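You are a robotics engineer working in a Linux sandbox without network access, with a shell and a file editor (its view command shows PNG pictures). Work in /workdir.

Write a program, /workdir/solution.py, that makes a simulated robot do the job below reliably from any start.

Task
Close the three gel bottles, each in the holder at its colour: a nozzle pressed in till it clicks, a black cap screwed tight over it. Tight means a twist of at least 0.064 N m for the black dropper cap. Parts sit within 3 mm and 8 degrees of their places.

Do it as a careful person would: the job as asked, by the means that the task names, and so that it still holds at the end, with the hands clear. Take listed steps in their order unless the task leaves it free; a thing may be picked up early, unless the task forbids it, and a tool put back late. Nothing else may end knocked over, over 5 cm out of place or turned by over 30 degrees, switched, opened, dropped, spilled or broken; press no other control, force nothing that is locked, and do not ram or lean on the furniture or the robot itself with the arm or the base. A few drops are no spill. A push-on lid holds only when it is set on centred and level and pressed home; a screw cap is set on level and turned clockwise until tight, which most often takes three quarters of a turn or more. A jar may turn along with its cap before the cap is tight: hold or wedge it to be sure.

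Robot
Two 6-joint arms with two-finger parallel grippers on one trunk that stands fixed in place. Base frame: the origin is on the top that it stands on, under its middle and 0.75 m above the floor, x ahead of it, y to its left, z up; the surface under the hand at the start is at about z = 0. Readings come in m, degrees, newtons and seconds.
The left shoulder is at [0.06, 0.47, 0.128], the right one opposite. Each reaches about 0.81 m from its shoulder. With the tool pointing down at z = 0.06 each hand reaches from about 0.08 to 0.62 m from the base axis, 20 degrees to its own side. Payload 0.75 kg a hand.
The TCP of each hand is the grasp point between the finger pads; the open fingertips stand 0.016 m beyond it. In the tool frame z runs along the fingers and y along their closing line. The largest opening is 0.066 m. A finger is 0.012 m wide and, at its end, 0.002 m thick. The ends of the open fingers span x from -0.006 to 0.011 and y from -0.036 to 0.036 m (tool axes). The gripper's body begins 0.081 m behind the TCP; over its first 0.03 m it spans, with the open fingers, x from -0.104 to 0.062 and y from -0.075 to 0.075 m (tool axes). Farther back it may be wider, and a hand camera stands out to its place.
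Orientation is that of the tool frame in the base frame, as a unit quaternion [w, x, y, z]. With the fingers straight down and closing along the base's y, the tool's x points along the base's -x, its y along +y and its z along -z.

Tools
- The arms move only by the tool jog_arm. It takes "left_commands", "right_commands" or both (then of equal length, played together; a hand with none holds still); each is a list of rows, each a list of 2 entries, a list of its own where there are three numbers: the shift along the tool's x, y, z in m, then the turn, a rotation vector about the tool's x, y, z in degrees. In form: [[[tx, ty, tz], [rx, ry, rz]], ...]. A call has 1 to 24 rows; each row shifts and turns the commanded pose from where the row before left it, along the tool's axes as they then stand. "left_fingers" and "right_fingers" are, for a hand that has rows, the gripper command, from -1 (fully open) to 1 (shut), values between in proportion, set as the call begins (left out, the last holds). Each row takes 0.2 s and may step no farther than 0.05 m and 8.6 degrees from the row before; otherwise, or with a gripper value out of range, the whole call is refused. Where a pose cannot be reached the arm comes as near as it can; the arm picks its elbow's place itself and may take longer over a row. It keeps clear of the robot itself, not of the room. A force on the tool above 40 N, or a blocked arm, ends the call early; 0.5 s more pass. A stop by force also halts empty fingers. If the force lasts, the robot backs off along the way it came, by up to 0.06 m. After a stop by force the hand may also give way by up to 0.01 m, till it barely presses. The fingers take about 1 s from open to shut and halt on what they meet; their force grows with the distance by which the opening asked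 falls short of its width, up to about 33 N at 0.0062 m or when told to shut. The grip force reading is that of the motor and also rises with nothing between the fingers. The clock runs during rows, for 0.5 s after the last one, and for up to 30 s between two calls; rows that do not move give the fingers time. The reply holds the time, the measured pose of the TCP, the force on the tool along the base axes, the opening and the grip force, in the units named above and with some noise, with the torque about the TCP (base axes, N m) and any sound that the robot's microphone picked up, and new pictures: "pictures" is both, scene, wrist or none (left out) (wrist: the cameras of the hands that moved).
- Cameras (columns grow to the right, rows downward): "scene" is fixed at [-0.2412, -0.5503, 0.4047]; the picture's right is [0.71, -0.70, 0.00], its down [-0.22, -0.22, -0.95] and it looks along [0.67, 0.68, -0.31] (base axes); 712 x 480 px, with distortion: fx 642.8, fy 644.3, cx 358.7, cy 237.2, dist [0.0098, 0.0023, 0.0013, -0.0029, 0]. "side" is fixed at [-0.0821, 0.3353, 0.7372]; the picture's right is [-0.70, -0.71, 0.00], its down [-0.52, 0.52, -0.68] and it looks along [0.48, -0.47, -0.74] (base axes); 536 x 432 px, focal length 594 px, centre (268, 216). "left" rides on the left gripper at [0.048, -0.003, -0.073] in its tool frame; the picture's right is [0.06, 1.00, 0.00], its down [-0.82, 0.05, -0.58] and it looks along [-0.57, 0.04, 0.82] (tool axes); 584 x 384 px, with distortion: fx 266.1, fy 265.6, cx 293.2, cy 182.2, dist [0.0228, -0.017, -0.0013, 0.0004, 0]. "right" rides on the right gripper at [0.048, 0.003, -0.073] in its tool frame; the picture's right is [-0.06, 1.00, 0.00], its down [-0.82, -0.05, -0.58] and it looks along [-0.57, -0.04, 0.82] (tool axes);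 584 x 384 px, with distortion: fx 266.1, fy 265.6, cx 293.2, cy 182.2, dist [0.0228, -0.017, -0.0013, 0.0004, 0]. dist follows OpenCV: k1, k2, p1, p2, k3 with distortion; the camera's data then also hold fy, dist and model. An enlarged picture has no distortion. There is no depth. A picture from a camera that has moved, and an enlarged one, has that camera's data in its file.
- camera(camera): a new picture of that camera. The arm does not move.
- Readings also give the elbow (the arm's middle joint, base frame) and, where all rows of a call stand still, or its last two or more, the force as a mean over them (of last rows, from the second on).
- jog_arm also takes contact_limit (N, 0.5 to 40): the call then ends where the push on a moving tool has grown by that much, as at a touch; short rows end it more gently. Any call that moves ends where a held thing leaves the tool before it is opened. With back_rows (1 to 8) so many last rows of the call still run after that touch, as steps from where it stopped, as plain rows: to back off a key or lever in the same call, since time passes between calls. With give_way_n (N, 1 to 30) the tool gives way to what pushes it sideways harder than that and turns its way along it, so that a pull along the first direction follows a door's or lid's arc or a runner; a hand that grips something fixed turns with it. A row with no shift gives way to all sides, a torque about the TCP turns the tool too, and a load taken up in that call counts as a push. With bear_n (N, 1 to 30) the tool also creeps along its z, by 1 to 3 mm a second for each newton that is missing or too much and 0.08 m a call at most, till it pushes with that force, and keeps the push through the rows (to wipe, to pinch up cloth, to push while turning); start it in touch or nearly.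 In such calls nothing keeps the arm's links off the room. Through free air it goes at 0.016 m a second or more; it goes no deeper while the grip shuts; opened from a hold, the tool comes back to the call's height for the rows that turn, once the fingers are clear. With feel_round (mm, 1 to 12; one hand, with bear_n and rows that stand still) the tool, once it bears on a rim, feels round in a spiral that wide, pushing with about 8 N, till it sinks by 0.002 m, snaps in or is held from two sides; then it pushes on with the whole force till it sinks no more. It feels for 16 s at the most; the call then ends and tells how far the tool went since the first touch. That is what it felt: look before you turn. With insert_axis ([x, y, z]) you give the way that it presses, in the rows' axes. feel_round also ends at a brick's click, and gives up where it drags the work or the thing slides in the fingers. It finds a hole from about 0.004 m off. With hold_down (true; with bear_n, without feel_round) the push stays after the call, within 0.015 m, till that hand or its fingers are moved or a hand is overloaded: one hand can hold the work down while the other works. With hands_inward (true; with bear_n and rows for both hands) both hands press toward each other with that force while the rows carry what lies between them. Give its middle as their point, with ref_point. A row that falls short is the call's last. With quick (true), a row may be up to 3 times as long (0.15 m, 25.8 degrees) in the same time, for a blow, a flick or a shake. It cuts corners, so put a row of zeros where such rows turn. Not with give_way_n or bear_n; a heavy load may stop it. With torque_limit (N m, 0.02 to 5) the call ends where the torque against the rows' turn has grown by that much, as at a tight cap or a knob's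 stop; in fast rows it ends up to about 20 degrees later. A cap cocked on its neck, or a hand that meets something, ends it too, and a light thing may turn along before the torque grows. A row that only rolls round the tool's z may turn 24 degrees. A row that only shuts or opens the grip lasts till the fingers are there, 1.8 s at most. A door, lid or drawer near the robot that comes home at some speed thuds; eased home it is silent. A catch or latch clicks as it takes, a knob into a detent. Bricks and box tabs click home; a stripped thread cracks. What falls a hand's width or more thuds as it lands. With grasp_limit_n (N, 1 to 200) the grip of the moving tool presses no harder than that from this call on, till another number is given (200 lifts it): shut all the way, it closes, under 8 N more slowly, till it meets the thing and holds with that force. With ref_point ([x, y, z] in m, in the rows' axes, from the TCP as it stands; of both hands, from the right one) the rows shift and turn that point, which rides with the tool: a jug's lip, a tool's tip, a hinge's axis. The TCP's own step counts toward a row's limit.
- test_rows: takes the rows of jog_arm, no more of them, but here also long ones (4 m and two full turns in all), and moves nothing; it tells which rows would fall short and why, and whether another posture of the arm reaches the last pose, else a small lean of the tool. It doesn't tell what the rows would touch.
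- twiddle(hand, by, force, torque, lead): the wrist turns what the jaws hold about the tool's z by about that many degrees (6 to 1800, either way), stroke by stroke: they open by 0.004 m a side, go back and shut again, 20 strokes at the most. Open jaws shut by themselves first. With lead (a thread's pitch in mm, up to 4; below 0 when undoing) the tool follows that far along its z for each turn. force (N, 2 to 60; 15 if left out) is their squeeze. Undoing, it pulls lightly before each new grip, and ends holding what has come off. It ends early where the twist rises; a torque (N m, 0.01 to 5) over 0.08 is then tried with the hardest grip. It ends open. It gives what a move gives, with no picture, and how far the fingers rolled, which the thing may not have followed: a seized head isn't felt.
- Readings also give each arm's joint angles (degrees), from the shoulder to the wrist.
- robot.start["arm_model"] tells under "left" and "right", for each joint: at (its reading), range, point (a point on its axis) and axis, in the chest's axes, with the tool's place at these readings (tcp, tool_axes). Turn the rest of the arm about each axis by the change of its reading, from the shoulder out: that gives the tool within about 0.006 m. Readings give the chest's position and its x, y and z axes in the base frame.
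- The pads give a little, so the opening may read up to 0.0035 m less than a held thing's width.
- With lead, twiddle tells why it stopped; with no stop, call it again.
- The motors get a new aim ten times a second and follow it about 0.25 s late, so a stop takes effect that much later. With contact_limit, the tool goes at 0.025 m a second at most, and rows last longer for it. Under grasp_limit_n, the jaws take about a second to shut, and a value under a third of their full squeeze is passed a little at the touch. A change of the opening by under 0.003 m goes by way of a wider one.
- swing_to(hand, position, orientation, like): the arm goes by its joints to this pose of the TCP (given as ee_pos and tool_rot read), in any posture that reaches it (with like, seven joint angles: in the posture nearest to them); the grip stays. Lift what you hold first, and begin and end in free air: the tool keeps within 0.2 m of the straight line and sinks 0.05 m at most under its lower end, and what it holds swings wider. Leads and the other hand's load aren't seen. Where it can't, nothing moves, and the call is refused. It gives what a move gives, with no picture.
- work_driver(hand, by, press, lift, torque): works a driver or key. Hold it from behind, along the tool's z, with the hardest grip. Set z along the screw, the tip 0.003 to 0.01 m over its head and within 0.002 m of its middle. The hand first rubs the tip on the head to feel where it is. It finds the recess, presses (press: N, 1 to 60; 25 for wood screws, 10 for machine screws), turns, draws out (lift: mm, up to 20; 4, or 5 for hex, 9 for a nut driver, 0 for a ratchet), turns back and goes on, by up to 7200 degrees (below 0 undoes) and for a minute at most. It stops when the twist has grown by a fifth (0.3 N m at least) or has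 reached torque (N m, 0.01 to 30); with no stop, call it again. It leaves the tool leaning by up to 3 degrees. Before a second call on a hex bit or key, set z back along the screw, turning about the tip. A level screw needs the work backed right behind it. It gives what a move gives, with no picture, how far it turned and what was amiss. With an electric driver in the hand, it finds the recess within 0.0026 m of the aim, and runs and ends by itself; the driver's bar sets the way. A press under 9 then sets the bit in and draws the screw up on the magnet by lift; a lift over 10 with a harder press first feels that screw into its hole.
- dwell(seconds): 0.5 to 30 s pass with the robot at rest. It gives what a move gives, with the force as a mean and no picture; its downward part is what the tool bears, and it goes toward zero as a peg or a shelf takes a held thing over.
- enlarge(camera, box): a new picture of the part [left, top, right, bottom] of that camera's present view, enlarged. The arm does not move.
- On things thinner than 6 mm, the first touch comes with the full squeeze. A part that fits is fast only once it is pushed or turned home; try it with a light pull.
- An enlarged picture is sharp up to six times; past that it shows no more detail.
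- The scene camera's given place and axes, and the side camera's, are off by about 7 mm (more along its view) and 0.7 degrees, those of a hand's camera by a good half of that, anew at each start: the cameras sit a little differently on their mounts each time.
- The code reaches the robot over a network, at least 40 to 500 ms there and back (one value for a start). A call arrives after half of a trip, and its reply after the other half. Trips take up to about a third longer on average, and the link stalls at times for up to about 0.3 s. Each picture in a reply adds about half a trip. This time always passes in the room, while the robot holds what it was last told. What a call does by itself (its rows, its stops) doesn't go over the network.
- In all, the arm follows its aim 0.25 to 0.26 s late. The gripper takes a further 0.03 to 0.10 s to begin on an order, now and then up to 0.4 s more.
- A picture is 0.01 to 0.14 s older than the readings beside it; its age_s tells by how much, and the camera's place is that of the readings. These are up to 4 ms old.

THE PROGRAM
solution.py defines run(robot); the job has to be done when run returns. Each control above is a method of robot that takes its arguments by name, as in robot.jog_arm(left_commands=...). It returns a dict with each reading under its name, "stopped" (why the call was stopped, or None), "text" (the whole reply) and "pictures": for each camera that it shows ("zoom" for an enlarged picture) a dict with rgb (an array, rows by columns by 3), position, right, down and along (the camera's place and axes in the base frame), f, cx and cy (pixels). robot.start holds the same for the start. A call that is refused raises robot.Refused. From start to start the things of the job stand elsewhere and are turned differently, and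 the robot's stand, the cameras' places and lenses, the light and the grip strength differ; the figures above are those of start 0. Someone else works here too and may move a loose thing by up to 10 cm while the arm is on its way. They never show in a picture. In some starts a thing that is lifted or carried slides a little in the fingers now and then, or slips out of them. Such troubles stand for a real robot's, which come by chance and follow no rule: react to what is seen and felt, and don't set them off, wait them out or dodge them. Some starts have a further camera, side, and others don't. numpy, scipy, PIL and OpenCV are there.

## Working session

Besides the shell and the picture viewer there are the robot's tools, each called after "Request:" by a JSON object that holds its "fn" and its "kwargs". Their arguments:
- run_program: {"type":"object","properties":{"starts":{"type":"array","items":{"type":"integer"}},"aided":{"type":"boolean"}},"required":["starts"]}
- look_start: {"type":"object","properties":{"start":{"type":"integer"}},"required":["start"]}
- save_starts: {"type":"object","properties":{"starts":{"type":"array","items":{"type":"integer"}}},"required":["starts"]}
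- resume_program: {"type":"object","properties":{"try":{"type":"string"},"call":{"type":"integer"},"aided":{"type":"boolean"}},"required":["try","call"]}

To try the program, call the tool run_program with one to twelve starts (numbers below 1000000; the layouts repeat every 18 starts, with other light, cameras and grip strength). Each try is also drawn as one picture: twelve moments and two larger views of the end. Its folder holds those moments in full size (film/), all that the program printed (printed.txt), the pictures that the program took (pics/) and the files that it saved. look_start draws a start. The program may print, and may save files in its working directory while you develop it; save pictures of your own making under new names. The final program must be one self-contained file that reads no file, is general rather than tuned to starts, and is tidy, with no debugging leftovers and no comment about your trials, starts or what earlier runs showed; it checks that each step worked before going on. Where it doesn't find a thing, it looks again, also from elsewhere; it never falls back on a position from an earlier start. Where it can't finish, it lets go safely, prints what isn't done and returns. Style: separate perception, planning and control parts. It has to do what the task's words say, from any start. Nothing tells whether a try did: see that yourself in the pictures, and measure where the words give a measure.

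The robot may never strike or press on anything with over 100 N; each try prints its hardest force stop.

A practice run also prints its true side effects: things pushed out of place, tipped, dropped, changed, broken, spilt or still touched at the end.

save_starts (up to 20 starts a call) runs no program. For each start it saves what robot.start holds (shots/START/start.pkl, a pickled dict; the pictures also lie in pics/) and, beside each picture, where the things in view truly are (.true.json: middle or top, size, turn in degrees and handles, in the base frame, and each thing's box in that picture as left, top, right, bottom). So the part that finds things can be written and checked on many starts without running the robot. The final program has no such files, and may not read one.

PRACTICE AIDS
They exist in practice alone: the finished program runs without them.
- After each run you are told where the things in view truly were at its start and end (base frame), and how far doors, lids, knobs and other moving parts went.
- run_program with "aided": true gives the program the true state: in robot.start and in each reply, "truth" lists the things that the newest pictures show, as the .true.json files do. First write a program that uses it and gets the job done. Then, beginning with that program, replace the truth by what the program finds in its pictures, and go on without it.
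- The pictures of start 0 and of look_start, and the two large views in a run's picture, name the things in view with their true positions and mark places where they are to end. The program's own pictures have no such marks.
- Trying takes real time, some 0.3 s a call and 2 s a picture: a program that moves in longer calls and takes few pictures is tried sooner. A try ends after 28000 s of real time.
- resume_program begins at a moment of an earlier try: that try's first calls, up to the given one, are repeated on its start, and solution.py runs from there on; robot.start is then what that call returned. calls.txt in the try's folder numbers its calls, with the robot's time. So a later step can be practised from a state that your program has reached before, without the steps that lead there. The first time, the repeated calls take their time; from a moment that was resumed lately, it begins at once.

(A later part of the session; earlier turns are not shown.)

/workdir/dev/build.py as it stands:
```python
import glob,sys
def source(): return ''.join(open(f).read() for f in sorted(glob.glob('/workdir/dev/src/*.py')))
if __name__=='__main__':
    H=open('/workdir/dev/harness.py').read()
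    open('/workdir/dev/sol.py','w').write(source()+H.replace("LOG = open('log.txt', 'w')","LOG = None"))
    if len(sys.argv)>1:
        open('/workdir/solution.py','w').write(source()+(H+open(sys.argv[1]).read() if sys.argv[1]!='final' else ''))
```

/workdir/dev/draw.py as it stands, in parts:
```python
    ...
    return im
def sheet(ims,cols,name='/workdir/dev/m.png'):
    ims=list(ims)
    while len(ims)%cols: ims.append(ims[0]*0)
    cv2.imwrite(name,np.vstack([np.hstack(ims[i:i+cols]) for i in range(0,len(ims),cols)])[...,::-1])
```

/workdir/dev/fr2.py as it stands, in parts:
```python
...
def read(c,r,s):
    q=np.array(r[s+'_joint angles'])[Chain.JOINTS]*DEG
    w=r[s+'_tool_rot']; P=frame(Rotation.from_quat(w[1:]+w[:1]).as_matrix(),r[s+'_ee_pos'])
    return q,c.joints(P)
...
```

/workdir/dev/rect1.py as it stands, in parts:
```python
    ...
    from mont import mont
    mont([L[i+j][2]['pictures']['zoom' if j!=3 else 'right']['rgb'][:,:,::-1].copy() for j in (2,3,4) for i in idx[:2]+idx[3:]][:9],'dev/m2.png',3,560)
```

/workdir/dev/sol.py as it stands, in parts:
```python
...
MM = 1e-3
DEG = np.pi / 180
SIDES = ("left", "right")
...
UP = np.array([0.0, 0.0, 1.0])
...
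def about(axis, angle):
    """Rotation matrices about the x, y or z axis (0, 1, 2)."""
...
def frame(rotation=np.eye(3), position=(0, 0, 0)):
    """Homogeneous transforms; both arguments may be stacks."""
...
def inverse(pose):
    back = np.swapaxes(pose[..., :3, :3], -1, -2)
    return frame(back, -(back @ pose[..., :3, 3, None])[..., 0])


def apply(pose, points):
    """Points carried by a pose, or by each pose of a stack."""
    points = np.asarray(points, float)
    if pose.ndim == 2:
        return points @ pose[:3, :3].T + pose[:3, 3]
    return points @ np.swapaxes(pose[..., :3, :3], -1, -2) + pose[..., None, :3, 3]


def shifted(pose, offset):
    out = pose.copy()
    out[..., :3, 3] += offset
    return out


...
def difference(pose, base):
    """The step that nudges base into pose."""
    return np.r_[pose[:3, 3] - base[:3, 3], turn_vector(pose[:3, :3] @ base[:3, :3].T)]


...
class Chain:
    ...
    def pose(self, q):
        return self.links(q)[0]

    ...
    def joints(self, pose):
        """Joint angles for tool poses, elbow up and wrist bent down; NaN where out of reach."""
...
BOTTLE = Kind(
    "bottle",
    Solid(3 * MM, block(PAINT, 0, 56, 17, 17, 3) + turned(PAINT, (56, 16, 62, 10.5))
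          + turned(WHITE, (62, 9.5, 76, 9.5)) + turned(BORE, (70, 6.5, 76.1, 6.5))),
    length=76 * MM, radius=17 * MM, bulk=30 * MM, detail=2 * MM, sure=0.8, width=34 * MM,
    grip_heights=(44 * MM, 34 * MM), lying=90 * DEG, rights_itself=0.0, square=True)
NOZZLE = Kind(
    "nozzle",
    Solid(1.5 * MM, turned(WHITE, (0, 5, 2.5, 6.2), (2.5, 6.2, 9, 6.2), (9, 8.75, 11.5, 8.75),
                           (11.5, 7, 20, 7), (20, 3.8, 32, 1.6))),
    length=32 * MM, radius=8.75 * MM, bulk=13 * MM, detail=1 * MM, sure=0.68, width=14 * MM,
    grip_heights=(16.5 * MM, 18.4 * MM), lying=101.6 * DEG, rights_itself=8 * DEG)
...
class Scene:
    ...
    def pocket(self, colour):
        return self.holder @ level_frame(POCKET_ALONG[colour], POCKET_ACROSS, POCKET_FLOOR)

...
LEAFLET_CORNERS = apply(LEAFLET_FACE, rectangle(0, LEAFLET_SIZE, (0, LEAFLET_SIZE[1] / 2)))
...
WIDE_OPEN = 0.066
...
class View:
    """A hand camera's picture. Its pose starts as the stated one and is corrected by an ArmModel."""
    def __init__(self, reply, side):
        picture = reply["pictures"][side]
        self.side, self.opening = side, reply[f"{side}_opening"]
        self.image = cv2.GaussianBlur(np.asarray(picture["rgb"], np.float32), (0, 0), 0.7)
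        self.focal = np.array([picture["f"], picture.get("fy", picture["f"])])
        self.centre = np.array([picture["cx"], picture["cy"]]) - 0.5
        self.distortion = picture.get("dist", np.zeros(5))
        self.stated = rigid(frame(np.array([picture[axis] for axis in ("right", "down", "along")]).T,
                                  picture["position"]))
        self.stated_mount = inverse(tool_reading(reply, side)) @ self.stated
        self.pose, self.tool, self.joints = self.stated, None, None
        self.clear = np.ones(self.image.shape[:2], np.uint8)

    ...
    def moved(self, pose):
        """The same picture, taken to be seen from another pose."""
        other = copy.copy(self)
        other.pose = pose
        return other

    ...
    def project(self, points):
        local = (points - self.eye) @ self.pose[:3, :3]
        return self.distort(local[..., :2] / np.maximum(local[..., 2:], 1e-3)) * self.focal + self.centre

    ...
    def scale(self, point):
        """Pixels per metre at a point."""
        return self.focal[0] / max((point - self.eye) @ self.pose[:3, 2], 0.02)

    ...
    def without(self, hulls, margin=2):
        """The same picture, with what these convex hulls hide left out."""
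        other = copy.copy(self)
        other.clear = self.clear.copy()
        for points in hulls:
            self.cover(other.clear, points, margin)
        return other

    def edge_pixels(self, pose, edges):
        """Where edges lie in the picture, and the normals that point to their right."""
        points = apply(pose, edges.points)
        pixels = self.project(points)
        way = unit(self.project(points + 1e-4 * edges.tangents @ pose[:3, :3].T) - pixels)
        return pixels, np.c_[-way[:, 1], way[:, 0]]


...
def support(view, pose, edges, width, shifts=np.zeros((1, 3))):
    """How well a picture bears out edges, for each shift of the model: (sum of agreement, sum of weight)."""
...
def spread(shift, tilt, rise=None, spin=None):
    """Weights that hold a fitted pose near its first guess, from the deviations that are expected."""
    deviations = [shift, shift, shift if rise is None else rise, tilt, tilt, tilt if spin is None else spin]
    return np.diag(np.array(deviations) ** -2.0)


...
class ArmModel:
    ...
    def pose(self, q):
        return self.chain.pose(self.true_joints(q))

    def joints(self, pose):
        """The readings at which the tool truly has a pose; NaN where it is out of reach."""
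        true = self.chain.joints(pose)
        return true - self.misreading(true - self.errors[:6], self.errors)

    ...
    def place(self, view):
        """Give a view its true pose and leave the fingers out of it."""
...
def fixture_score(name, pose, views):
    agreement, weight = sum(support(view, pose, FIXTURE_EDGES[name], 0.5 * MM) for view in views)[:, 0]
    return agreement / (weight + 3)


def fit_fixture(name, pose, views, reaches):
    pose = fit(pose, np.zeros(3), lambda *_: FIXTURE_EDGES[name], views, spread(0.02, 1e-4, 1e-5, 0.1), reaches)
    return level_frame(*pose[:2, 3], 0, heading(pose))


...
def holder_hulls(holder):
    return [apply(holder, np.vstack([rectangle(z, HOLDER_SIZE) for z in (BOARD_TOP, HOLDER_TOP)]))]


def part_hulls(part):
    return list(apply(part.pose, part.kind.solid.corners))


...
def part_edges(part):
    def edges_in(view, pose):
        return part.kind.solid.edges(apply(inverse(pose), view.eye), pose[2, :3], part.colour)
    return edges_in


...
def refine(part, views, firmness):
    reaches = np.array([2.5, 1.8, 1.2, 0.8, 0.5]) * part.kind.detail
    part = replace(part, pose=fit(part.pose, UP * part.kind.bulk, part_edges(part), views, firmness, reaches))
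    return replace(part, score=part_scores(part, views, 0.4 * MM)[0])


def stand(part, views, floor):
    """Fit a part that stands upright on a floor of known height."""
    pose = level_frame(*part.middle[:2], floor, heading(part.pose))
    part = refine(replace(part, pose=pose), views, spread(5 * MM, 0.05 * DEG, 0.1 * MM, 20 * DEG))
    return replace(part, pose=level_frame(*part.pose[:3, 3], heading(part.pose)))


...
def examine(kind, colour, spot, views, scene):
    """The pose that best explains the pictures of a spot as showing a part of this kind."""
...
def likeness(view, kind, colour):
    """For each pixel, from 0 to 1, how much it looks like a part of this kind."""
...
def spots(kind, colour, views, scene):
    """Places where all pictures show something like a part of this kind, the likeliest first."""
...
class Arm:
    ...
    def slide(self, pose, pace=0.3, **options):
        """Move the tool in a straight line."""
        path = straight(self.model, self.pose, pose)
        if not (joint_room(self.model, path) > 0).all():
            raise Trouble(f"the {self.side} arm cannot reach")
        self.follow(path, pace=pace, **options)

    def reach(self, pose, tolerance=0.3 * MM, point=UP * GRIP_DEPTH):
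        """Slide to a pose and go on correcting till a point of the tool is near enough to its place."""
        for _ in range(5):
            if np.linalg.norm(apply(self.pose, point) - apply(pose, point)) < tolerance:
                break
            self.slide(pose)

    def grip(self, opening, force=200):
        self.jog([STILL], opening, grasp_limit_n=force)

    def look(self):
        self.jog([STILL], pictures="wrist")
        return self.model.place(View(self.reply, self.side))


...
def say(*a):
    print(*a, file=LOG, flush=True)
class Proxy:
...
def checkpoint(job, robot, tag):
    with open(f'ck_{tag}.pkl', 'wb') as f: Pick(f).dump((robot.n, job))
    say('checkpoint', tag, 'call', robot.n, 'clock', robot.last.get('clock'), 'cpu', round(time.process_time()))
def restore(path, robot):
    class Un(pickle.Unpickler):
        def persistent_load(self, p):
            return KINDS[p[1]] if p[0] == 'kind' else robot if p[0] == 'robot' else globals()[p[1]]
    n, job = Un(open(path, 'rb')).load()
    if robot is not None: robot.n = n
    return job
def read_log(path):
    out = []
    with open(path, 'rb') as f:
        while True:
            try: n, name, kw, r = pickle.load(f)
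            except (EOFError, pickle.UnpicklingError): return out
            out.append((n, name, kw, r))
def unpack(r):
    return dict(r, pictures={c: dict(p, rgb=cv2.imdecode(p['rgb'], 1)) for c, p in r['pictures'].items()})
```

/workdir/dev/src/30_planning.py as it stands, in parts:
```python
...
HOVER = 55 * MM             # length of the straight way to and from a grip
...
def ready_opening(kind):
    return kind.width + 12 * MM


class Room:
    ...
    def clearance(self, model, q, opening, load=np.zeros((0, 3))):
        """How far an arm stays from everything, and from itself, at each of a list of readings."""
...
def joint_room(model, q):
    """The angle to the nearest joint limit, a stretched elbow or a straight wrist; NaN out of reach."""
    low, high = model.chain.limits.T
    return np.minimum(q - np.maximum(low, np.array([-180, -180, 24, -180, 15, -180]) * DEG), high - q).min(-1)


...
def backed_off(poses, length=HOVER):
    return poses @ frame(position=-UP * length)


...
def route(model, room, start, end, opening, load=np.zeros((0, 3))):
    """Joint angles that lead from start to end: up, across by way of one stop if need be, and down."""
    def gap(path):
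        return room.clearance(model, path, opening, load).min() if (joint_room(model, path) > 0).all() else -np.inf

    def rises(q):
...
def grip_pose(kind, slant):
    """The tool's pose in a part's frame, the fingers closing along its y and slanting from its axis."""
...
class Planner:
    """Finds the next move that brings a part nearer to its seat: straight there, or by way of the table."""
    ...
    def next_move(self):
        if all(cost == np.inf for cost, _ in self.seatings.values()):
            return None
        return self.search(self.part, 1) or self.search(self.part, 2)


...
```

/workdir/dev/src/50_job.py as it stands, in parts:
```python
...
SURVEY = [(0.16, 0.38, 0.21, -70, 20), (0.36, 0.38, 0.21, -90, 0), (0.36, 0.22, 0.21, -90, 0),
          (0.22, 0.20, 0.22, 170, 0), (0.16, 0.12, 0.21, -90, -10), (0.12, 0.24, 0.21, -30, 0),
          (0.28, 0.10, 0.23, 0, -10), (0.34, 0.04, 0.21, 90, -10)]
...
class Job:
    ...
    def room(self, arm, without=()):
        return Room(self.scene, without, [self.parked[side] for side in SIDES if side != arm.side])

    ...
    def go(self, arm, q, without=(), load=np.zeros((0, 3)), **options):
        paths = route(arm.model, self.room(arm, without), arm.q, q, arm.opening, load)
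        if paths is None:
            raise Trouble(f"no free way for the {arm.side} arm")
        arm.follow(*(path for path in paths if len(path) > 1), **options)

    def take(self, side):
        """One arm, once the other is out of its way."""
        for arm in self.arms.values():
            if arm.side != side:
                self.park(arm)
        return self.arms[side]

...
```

```bash
cd /workdir; cat > dev/off.py <<'E'
import sys,pickle,glob,time; sys.path.insert(0,'/workdir/dev')
from sol import *
def crop(v,p,size=200,span=None,draw=True):
    c=v.project(p.middle); half=(span or p.kind.length*.75)*v.scale(p.middle); k=size/2/half
    A=np.array([[k,0,size/2-k*c[0]],[0,k,size/2-k*c[1]]]); im=cv2.warpAffine(v.image,A,(size,size),flags=cv2.INTER_CUBIC).clip(0,255).astype(np.uint8)
    for p in ([p] if draw is True else draw or []):
        E=part_edges(p)(v,p.pose); px,n=v.edge_pixels(p.pose,E)
        for i in range(len(px)):
            a,w=support(v,p.pose,E[[i]],.4e-3)[:,0]; u=px[i]*k+A[:,2]
            col=(0,0,255) if w==0 else (0,255,0) if a/w>.5 else (255,255,0) if a/w>0 else (255,0,255)
            cv2.circle(im,(int(u[0]*16),int(u[1]*16)),16,col,-1,cv2.LINE_AA,4)
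    return im
def sheet(ims,cols,name='/workdir/dev/m.png',scale=1):
    ims=[np.clip(i,0,255).astype(np.uint8) for i in ims]
    while len(ims)%cols: ims.append(ims[0]*0)
    im=np.vstack([np.hstack(ims[i:i+cols]) for i in range(0,len(ims),cols)])[...,::-1]
    cv2.imwrite(name,cv2.resize(im,None,fx=scale,fy=scale,interpolation=cv2.INTER_AREA))
def views_of(L,models,lo=1,hi=10**9):
    out=[]
    for n,name,kw,r in L:
        if lo<=n<=hi and name!='start' and 'clock' in r:
            for s in SIDES:
                if s in r.get('pictures',{}):
                    v=View(unpack(r),s); v.n=n; v.truth=r.get('truth'); out.append(models[s].place(v) if models else v)
    return out
def truths(L):
    T={}
    for n,name,kw,r in L:
        for t in r.get('truth') or []: T.setdefault((t['name'],tuple(np.round(t['centre'],2))),t)
    return list(T.values())
E
cat > dev/t.py <<'E'
from off import *
d='runs/008_start216/'; job=restore(d+'ck_survey.pkl',None); L=read_log(d+'log.pkl'); V=views_of(L,job.models); sc=job.scene
sheet([v.image for v in V],5,scale=.6)
sc.parts=[p for p in sc.parts if p.kind is not NOZZLE]
views=[view.without(hull for part in sc.parts for hull in part_hulls(part)) for view in V]
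fx=holder_hulls(sc.holder)+[apply(sc.leaflet, LEAFLET_CORNERS)]
for s in itertools.islice(spots(NOZZLE,None,[v.without(fx) for v in views],sc),12): print(s*1000, round(examine(NOZZLE,None,s,views,sc).score,2))
for s in ((.478,-.099,.02),(.374,-.11,.02)): print(round(examine(NOZZLE,None,np.array(s),views,sc).score,2))
sheet([likeness(v,NOZZLE,None)[...,None].repeat(3,2)*255*v.without(fx).clear[...,None] for v in views],5,'dev/m2.png',scale=.6)
E
OMP_NUM_THREADS=1 python3 dev/t.py
```

```text
[468.  24.  25.] 0.82
[356. 156.  25.] 0.33
[ 480. -100.   25.] 0.5
[480.   -52.     6.75] 0.33
[436.    84.    15.88] 0.22
[456.   184.     6.75] 0.18
[476.   168.     6.75] 0.18
[432.   168.     6.75] 0.18
[400. 176.  25.] 0.21
[ 376. -112.   25.] 0.67
[452. -48.  25.] 0.22
[ 448. -100.   25.] 0.22
0.47
0.67
```

View /workdir/dev/m.png

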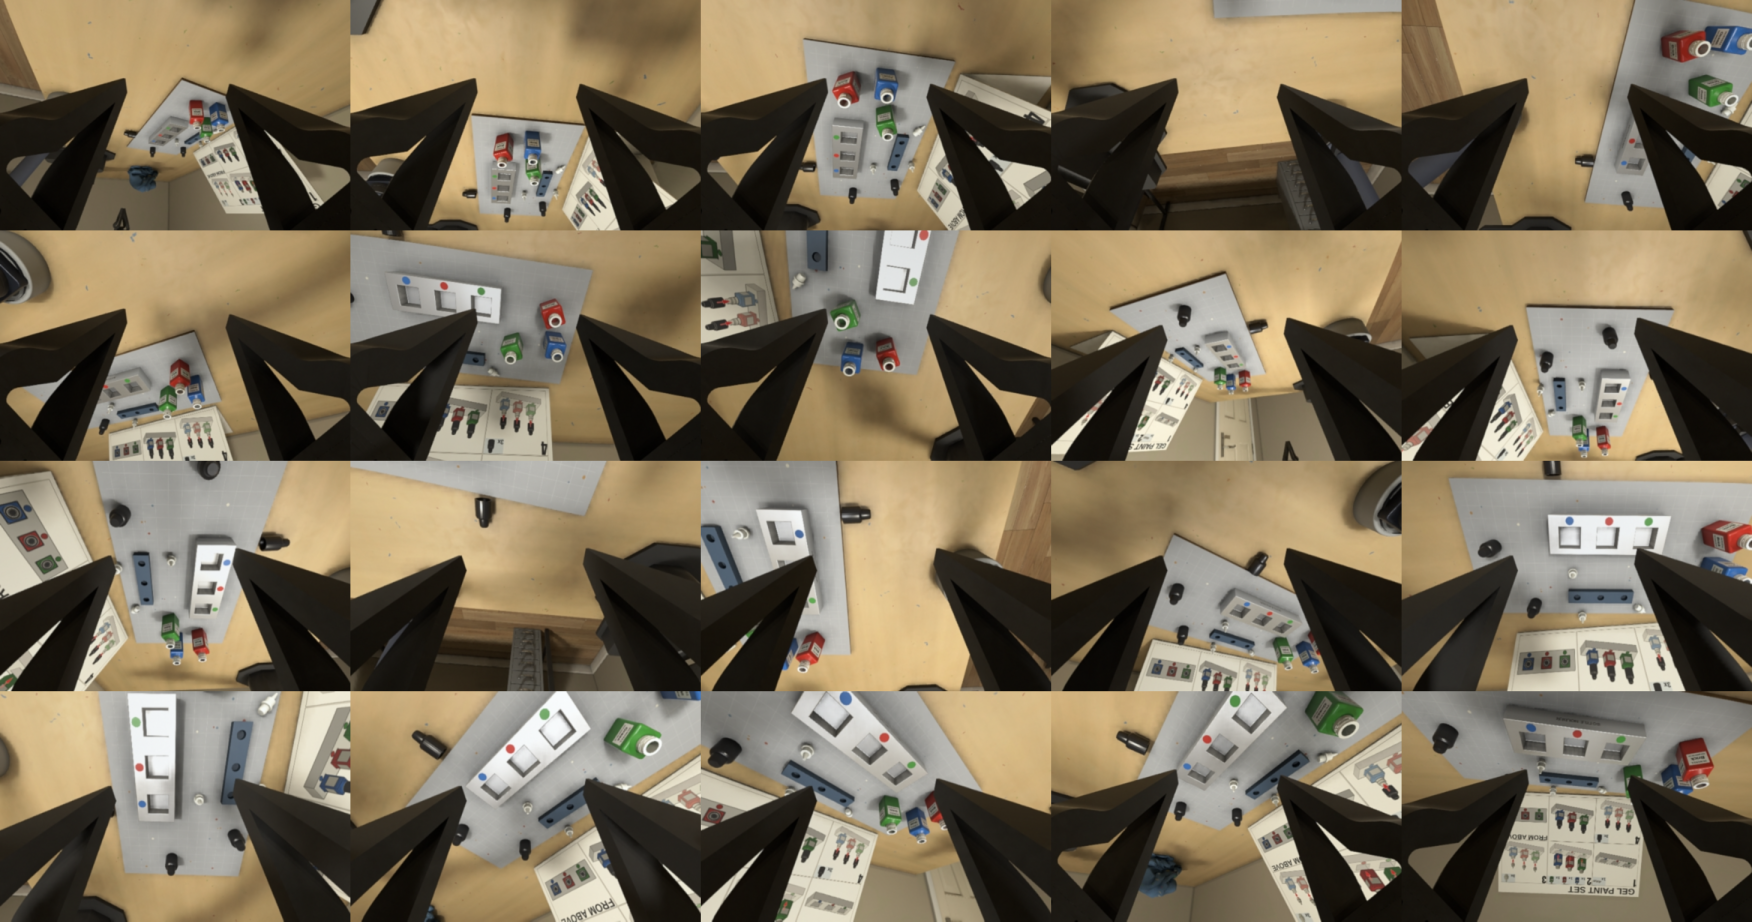

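View /workdir/dev/m2.png

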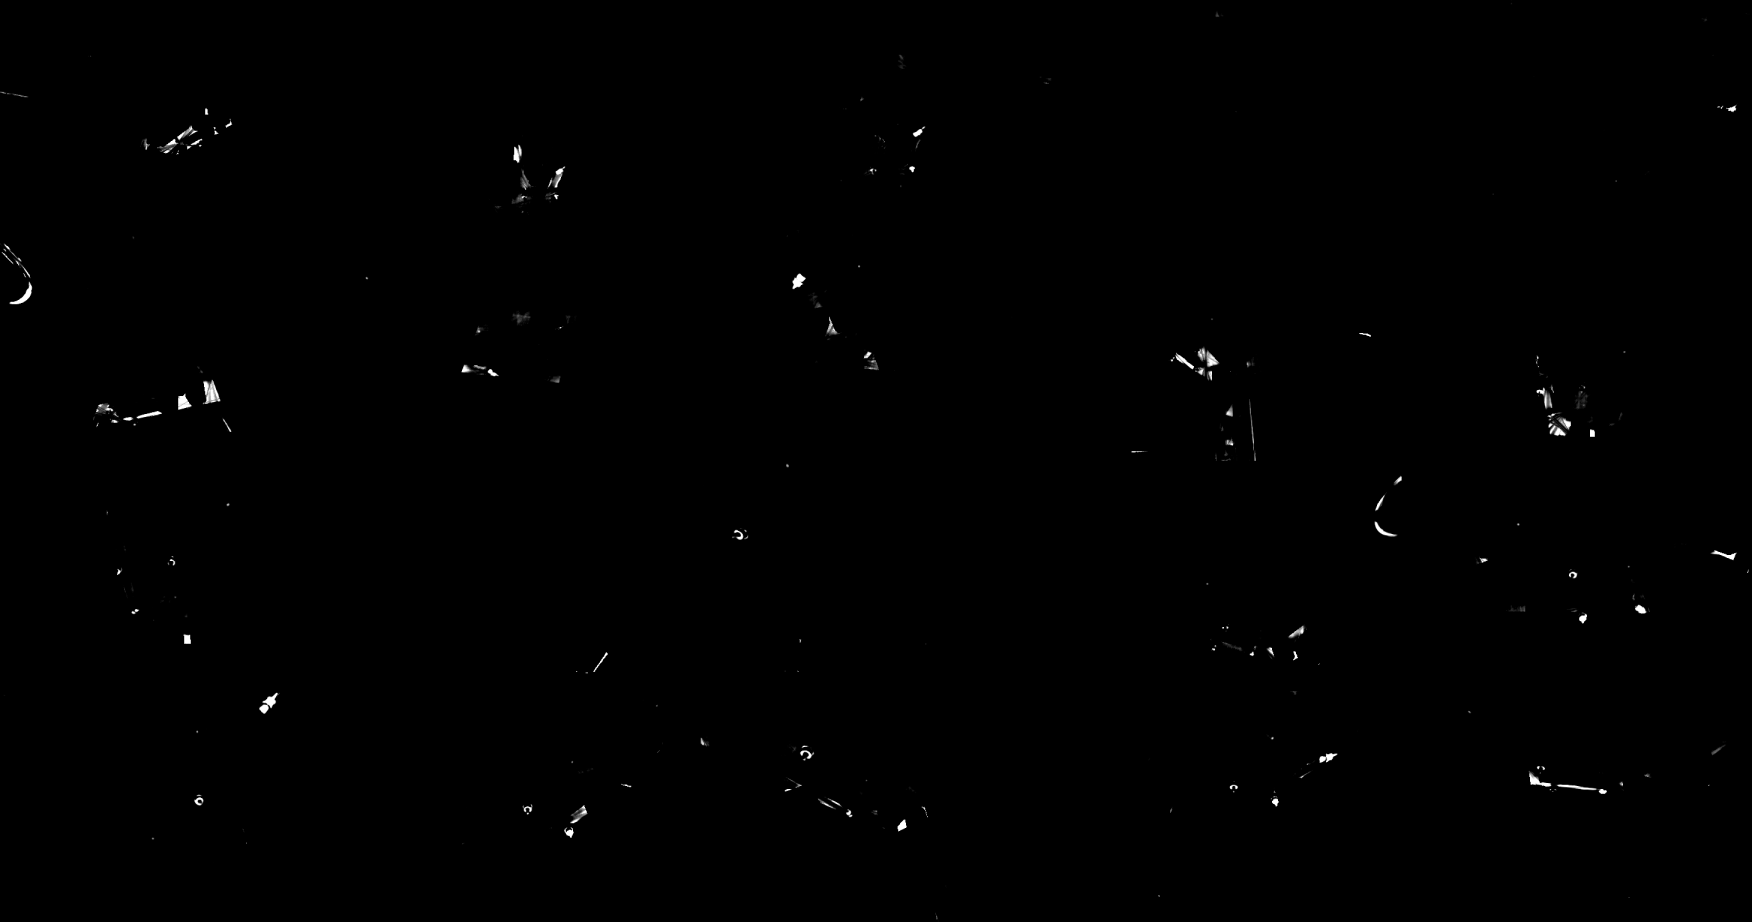

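```bash
cd /workdir; python3 - <<'E'
p='/workdir/dev/src/30_planning.py'; s=open(p).read()
s=s.replace('''    def gap(path):
        return room.clearance(model, path, opening, load).min() if (joint_room(model, path) > 0).all() else -np.inf
''','''    spare = min(joint_room(model, start) - 2 * DEG, 0)

    def gap(path):
        return room.clearance(model, path, opening, load).min() if (joint_room(model, path) > spare).all() else -np.inf
''')
open(p,'w').write(s)
p='/workdir/dev/src/50_job.py'; s=open(p).read()
s=s.replace("(0.22, 0.20, 0.22, 170, 0)","(0.38, 0.10, 0.22, 180, 0)")
open(p,'w').write(s)
E
cat > dev/x2.py <<'E'
def d6(a, b):
    d = difference(a, b); return np.r_[d[:3] * 1000, d[3:] / DEG]
def state(arm, tag):
    r = arm.reply; s = arm.side
    say(f'{arm.robot.n:3d} {tag}', 'pos', arm.pose[:3, 3] * 1000, 'F', r[s + '_force'], 'T', r[s + '_wrist_torque'], 'op', round(arm.opening * 1000, 1), 'gf', r[s + '_grasp_force'], [l for l in r['text'].split('\n') if not l.startswith(('left', 'right', 'clock', 'chest'))])
def pick(job, part, move, force):
    arm = job.take(move.side); kind = part.kind; grip = grip_pose(kind, np.array(move.slant))
    part.pose = part.pose @ frame(about(2, move.spin)); floor = part.pose[2, 3]
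    job.go(arm, arm.model.joints(backed_off(part.pose @ grip)))
    p = stand(part, [arm.look()], floor); say('hover refit', d6(p.pose, part.pose), p.score); part.pose = p.pose
    arm.grip(ready_opening(kind)); state(arm, 'ready')
    arm.reach(part.pose @ grip); say('reach err', d6(arm.pose, part.pose @ grip), arm.robot.n)
    p = stand(part, [arm.look()], floor); say('near refit', d6(p.pose, part.pose), p.score); part.pose = p.pose
    arm.reach(part.pose @ grip); say('reach err', d6(arm.pose, part.pose @ grip), arm.robot.n)
    arm.grip(0, force); state(arm, 'shut')
    held = inverse(arm.pose) @ part.pose
    arm.slide(shifted(arm.pose, UP * HOVER)); state(arm, 'lifted')
    return arm, held
def in_hand(arm, part, held, v):
    p = refine(replace(part, pose=held), [v.moved(arm.model.mount)], np.diag(np.array([1 * MM, 0.5 * MM, 1 * MM, 0.5 * DEG, 3 * DEG, 1 * DEG]) ** -2.0))
    say('in hand', d6(p.pose, held), p.score, p.pose[:3, 3] * 1000); return p.pose
def bottle(job, part):
    seat = job.scene.pocket(part.colour)
    move = Planner(job.models, job.scene, part, seat, [], job.parked).next_move(); say(part, move.side, move.cost, move.last)
    arm, held = pick(job, part, move, 20)
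    held = in_hand(arm, part, held, arm.look())
    load = apply(held, BOTTLE.solid.corners[:, ::4].reshape(-1, 3)); rel = inverse(job.scene.holder) @ move.target
    job.go(arm, arm.model.joints(shifted(move.target, UP * HOVER) @ inverse(held)), [part], load)
    for h in (0.026, None):
        v = arm.look(); held = in_hand(arm, part, held, v); part.pose = v.tool @ held
        v = v.without(h for p in job.scene.parts for h in part_hulls(p))
        H = fit_fixture('holder', job.scene.holder, [v], np.array([3, 2, 1, .5]) * MM); say('holder', d6(H, job.scene.holder), fixture_score('holder', H, [v])); job.scene.holder = H
        T = shifted(H @ rel, UP * 0.026) @ inverse(held)
        arm.reach(T, point=held[:3, 3]); say('reach err', d6(arm.pose @ held, T @ held), arm.robot.n)
    for h in (0.015, 0.004, 0.002, 0, -0.002, -0.004):
        arm.slide(shifted(H @ rel, UP * h) @ inverse(held), pace=0.15); state(arm, f'down {h}'); say('   ', d6(arm.pose @ held, H @ rel))
    held = in_hand(arm, part, held, arm.look())
    arm.grip(ready_opening(BOTTLE)); state(arm, 'open')
    arm.slide(backed_off(arm.pose)); part.pose = H @ rel
    p = refine(part, [arm.look().without(holder_hulls(H)[:0])], spread(2 * MM, 2 * DEG)); say('placed', d6(p.pose, part.pose), p.score)
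    arm.grip(WIDE_OPEN); job.seated[part.colour].append(part)
def run(robot):
    robot = Proxy(robot); job = restore('/workdir/runs/008_start227/ck_survey.pkl', robot)
    for part in [p for p in job.scene.parts if p.kind is BOTTLE]: bottle(job, part)
    checkpoint(job, robot, 'bottles')
E
python3 dev/build.py dev/x2.py
```

```text
(no output)
```

Request:
{"fn": "resume_program", "kwargs": {"try": "008_start227", "call": 43, "aided": true}}

```text
start 227: the program ran to its end; ended at 271 s after 123 calls; force stops 0; side effects: none; picture: runs/009_start227/film.png
truly, at the start (base frame, m): bottle holder middle [0.23, 0.023, 0.022], turned -10.0 degrees; green gel bottle middle [0.408, 0.096, 0.047], turned 115.0 degrees; red gel bottle middle [0.186, 0.161, 0.047], turned -173.0 degrees; blue gel bottle middle [0.295, 0.203, 0.047], turned 135.0 degrees; dropper nozzle middle [0.387, 0.046, 0.028], turned -90.0 degrees; dropper nozzle middle [0.387, -0.002, 0.028], turned -90.0 degrees; dropper nozzle middle [0.433, -0.054, 0.025], turned 118.0 degrees; black dropper cap middle [0.113, -0.091, 0.022], turned 55.0 degrees; black dropper cap middle [0.279, -0.18, 0.031], turned 87.0 degrees; black dropper cap middle [0.347, -0.137, 0.031], turned -11.0 degrees; grey project board middle [0.307, -0.002, 0.011], turned -90.0 degrees; leaflet middle [0.584, 0.027, 0.133], turned -90.0 degrees
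truly, at the end (base frame, m): bottle holder middle [0.23, 0.023, 0.022], turned -10.0 degrees; green gel bottle middle [0.17, 0.037, 0.053], turned 171.0 degrees; red gel bottle middle [0.231, 0.026, 0.053], turned 170.0 degrees; blue gel bottle middle [0.292, 0.015, 0.053], turned 170.0 degrees; dropper nozzle middle [0.387, 0.046, 0.028], turned -90.0 degrees; dropper nozzle middle [0.387, -0.002, 0.028], turned -90.0 degrees; dropper nozzle middle [0.433, -0.054, 0.025], turned 118.0 degrees; black dropper cap middle [0.113, -0.091, 0.022], turned 55.0 degrees; black dropper cap middle [0.279, -0.181, 0.031], turned 87.0 degrees; black dropper cap middle [0.347, -0.138, 0.031], turned -11.0 degrees; grey project board middle [0.307, -0.003, 0.011], turned -90.0 degrees; leaflet middle [0.584, 0.027, 0.133], turned -90.0 degrees; blue painting t-shirt middle [0.322, -0.677, 0.044]
```

```bash
cd /workdir; d=$(ls -d runs/* | tail -1); echo $d; cat $d/log.txt
```

```text
runs/009_start227
red bottle left 0.19592699452936924 True
hover refit [ 0.28 -1.31 -0.02  0.    0.   -0.39] 0.914984538218383
 46 ready pos [190.38 160.55 116.91] F [2.8, -6.3, 0.0] T [0.19, 0.05, -0.01] op 46.1 gf 0.0 []
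reach err [-0.16 -1.25  0.95 -0.15 -0.14 -0.38] 51
near refit [ 0.11 -0.21 -0.02  0.    0.   -0.74] 0.7086372611686274
reach err [ 0.66 -0.93  0.36 -0.07 -0.06 -0.2 ] 57
 58 shut pos [189.41 156.55  63.55] F [0.4, -2.0, 9.7] T [0.39, 0.0, -0.01] op 33.5 gf 17.2 []
 59 lifted pos [188.15 156.76 115.07] F [1.8, -0.9, -6.0] T [-0.22, -0.02, 0.0] op 33.5 gf 16.8 []
in hand [-0.33 -0.38  0.31  0.69  0.17 -0.01] 0.9172308290039084 [ 3.4  -0.57 54.75]
in hand [ 0.16  0.44 -0.83 -0.4  -0.3   0.48] 0.8814449114424041 [ 3.57 -0.14 53.92]
holder [-0.04 -0.84  0.    0.    0.   -0.07] 0.8489616048257846
reach err [-1.64 -0.81 -0.9   0.02 -0.05 -0.19] 67
in hand [-0.08 -0.31  0.43  0.25  0.16 -0.2 ] 0.9095309200575117 [ 3.48 -0.44 54.36]
holder [ 0.4  -0.01  0.    0.    0.    0.03] 0.7123540600835987
reach err [ 1.3   0.28  0.46 -0.2   0.13  0.06] 73
 74 down 0.015 pos [232.66  22.51  88.02] F [-0.3, 0.0, 6.2] T [0.23, 0.04, -0.02] op 33.5 gf 17.5 []
    [ 0.5  -1.23 20.64 -0.59 -0.48 -0.02]
 75 down 0.004 pos [232.77  23.31  70.15] F [1.2, -1.3, 1.7] T [0.24, 0.01, -0.01] op 33.5 gf 16.6 []
    [ 0.11 -0.14  2.77 -0.28  0.06 -0.25]
 76 down 0.002 pos [232.25  22.25  70.74] F [-3.1, 10.6, -1.1] T [-0.15, 0.0, -0.03] op 33.5 gf 16.6 []
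    [-0.6  -0.48  3.4   0.47  0.23  0.24]
 77 down 0 pos [232.57  22.6   69.85] F [2.0, -5.7, 8.1] T [0.45, 0.2, -0.01] op 33.5 gf 17.5 []
    [ 0.04 -1.01  2.46 -0.46 -0.08 -0.01]
 78 down -0.002 pos [232.68  22.2   69.55] F [-2.7, 5.9, 11.9] T [-0.15, 0.18, -0.07] op 33.5 gf 17.0 []
    [ 0.27 -1.59  2.16 -0.64 -0.23  0.07]
 79 down -0.004 pos [232.68  22.1   69.45] F [-0.9, 2.6, 19.9] T [0.3, 0.22, 0.02] op 33.5 gf 17.4 []
    [ 0.28 -1.69  2.06 -0.64 -0.23 -0.01]
in hand [-1.26 -0.14 -0.98  0.39 -1.13 -0.37] 0.8377627709446817 [ 2.23 -0.58 53.38]
 81 open pos [234.66  25.95  55.87] F [0.8, -0.7, 2.2] T [0.1, 0.09, 0.02] op 46.3 gf 0.0 []
placed [-0.41 -1.78  1.77 -0.58  0.63 -0.2 ] 0.8202226682679973
green bottle left 0.3306245605931966 True
hover refit [-0.47 -0.94 -0.03  0.    0.    0.12] 0.8075729520546028
 87 ready pos [412.33  97.64 125.67] F [-5.4, 5.7, -0.6] T [0.08, -0.03, -0.04] op 45.9 gf 0.0 []
reach err [ 0.07 -1.69  2.73  0.08  0.19 -0.1 ] 92
near refit [ 0.34 -0.08  0.05  0.    0.    1.26] 0.8222272333365576
reach err [ 1.1  -1.45  1.39 -0.21 -0.44  0.14] 98
 99 shut pos [413.32  90.75  66.32] F [0.0, -0.3, 3.7] T [0.28, 0.07, 0.01] op 33.5 gf 18.6 []
100 lifted pos [411.89  92.86 109.99] F [1.8, -1.4, -5.1] T [-0.1, -0.15, 0.01] op 33.5 gf 18.8 []
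in hand [-0.75  0.11 -0.06  1.03  0.82 -0.51] 0.8741640340645646 [ 5.43 -1.   56.96]
in hand [-0.01 -0.2   0.05  0.18 -0.01 -0.17] 0.8419210096875549 [ 5.42 -1.2  57.01]
holder [0.51 0.42 0.   0.   0.   0.14] 0.9066795494834304
reach err [ 1.33  0.6  -1.44  0.27 -0.16  0.38] 108
in hand [ 2.67 -1.28  1.1   1.23  2.65  0.5 ] 0.7235353629996741 [ 8.09 -2.48 58.11]
holder [-0.28 -0.09  0.    0.    0.   -0.01] 0.8621097410465336
reach err [-1.61 -0.38 -0.1  -0.17 -0.   -0.21] 114
115 down 0.015 pos [175.35  35.61  90.75] F [-2.1, -0.6, 5.0] T [0.22, 0.07, 0.04] op 33.5 gf 18.2 []
    [-0.75 -0.44 19.16  0.16 -0.16 -0.08]
116 down 0.004 pos [175.07  35.89  74.99] F [-0.3, -1.5, 3.1] T [0.19, 0.05, -0.01] op 33.5 gf 18.9 []
    [-1.19 -0.49  3.41 -0.16 -0.01 -0.2 ]
117 down 0.002 pos [175.28  35.88  74.09] F [-4.6, 10.1, 2.7] T [-0.08, 0.19, -0.05] op 33.5 gf 18.6 []
    [-1.   -0.59  2.5  -0.27  0.01 -0.32]
118 down 0 pos [175.88  35.    73.78] F [-3.0, 9.9, 3.6] T [0.05, 0.18, -0.14] op 33.5 gf 18.6 []
    [-0.59 -1.1   2.21  0.1   0.2  -0.3 ]
119 down -0.002 pos [177.09  35.08  73.29] F [-1.9, -1.6, 13.1] T [0.16, 0.31, -0.09] op 33.5 gf 18.3 []
    [ 1.03 -1.69  1.68 -0.53 -0.21  0.01]
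120 down -0.004 pos [177.09  35.27  73.19] F [-0.8, 3.5, 17.3] T [0.06, 0.23, -0.08] op 33.5 gf 18.5 []
    [ 1.12 -1.76  1.58 -0.78 -0.3   0.11]
in hand [-2.9   1.25 -2.01 -1.14 -2.25  0.38] 0.6904413607706542 [ 5.19 -1.23 56.09]
122 open pos [176.18  38.01  61.22] F [0.0, -2.0, 4.1] T [0.21, 0.05, 0.0] op 46.5 gf 0.0 []
placed [ 3.09 -1.06  1.96 -0.75 -1.02  0.14] 0.8736822466663895
blue bottle left 0.20217506338507818 True
hover refit [ 0.62 -0.6  -0.01  0.    0.   -1.09] 0.925743236498694
128 ready pos [298.07 201.87 121.34] F [5.4, -6.2, -1.8] T [-0.01, -0.11, 0.01] op 46.1 gf 0.1 []
reach err [-0.42 -1.31  2.62  0.19  0.19  0.16] 133
near refit [-0.03 -0.07  0.03  0.    0.   -0.96] 0.9002833525227605
reach err [-1.36  2.8  -1.74  0.5   0.31 -0.16] 139
140 shut pos [298.28 203.5   62.96] F [1.4, -2.1, 2.2] T [-0.1, -0.08, 0.01] op 33.3 gf 19.1 []
141 lifted pos [301.95 202.81 115.57] F [-0.2, -1.0, -5.3] T [-0.13, -0.18, 0.01] op 33.3 gf 19.0 []
in hand [-0.85  0.86  0.35  0.22  0.07  0.15] 0.8853685480838478 [-2.06 -0.14 54.1 ]
in hand [-0.12  0.16 -0.04 -0.12 -0.07 -0.54] 0.7680084606749784 [-2.18  0.02 54.05]
holder [-0.06 -0.01  0.    0.    0.    0.4 ] 0.9035739360167064
reach err [ 0.13  5.11 -2.19  0.81  0.36  0.55] 149
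in hand [ 0.06 -0.04  0.1   0.05  0.1   0.27] 0.8532749044316791 [-2.13 -0.02 54.15]
holder [ 0.17 -0.32  0.    0.    0.   -0.12] 0.9018641511714285
reach err [-1.29 -0.3   1.74  0.24 -0.17 -0.17] 155
156 down 0.015 pos [294.18  17.35  84.59] F [0.3, -0.8, 2.7] T [0.2, 0.06, -0.02] op 33.3 gf 19.1 []
    [ 0.97  0.65 17.42 -0.42  0.13  0.18]
157 down 0.004 pos [293.68  16.14  69.74] F [-1.7, 4.1, 3.5] T [-0.14, 0.08, 0.0] op 33.3 gf 18.8 []
    [ 0.84 -0.16  2.58  0.01 -0.26 -0.05]
158 down 0.002 pos [293.47  16.75  69.84] F [-1.4, 2.6, 0.4] T [-0.19, -0.17, -0.01] op 33.3 gf 18.7 []
    [ 0.43  0.58  2.67  0.15 -0.04  0.18]
159 down 0 pos [293.68  16.85  69.74] F [0.2, 0.7, 9.3] T [0.32, 0.03, 0.05] op 33.3 gf 19.0 []
    [0.51 0.58 2.57 0.04 0.08 0.07]
160 down -0.002 pos [293.68  16.44  69.54] F [2.2, -0.7, 16.2] T [0.47, 0.21, -0.01] op 33.3 gf 18.8 []
    [ 0.61 -0.06  2.37 -0.2  -0.01 -0.05]
161 down -0.004 pos [294.19  15.82  69.35] F [-1.3, 3.5, 19.3] T [0.4, 0.15, 0.01] op 33.3 gf 19.5 []
    [ 1.63 -0.95  2.2  -0.49 -0.56 -0.05]
in hand [-2.25  0.4  -1.57 -0.54 -2.47 -0.  ] 0.8273740645425404 [-4.37  0.38 52.58]
163 open pos [289.67  14.63  56.29] F [0.2, 0.2, 1.9] T [0.18, 0.02, -0.04] op 46.3 gf 0.1 []
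placed [ 2.93 -1.14  1.11 -0.54 -1.23 -0.55] 0.8910323801540863
checkpoint bottles call 166 clock 270.6 cpu 7
```

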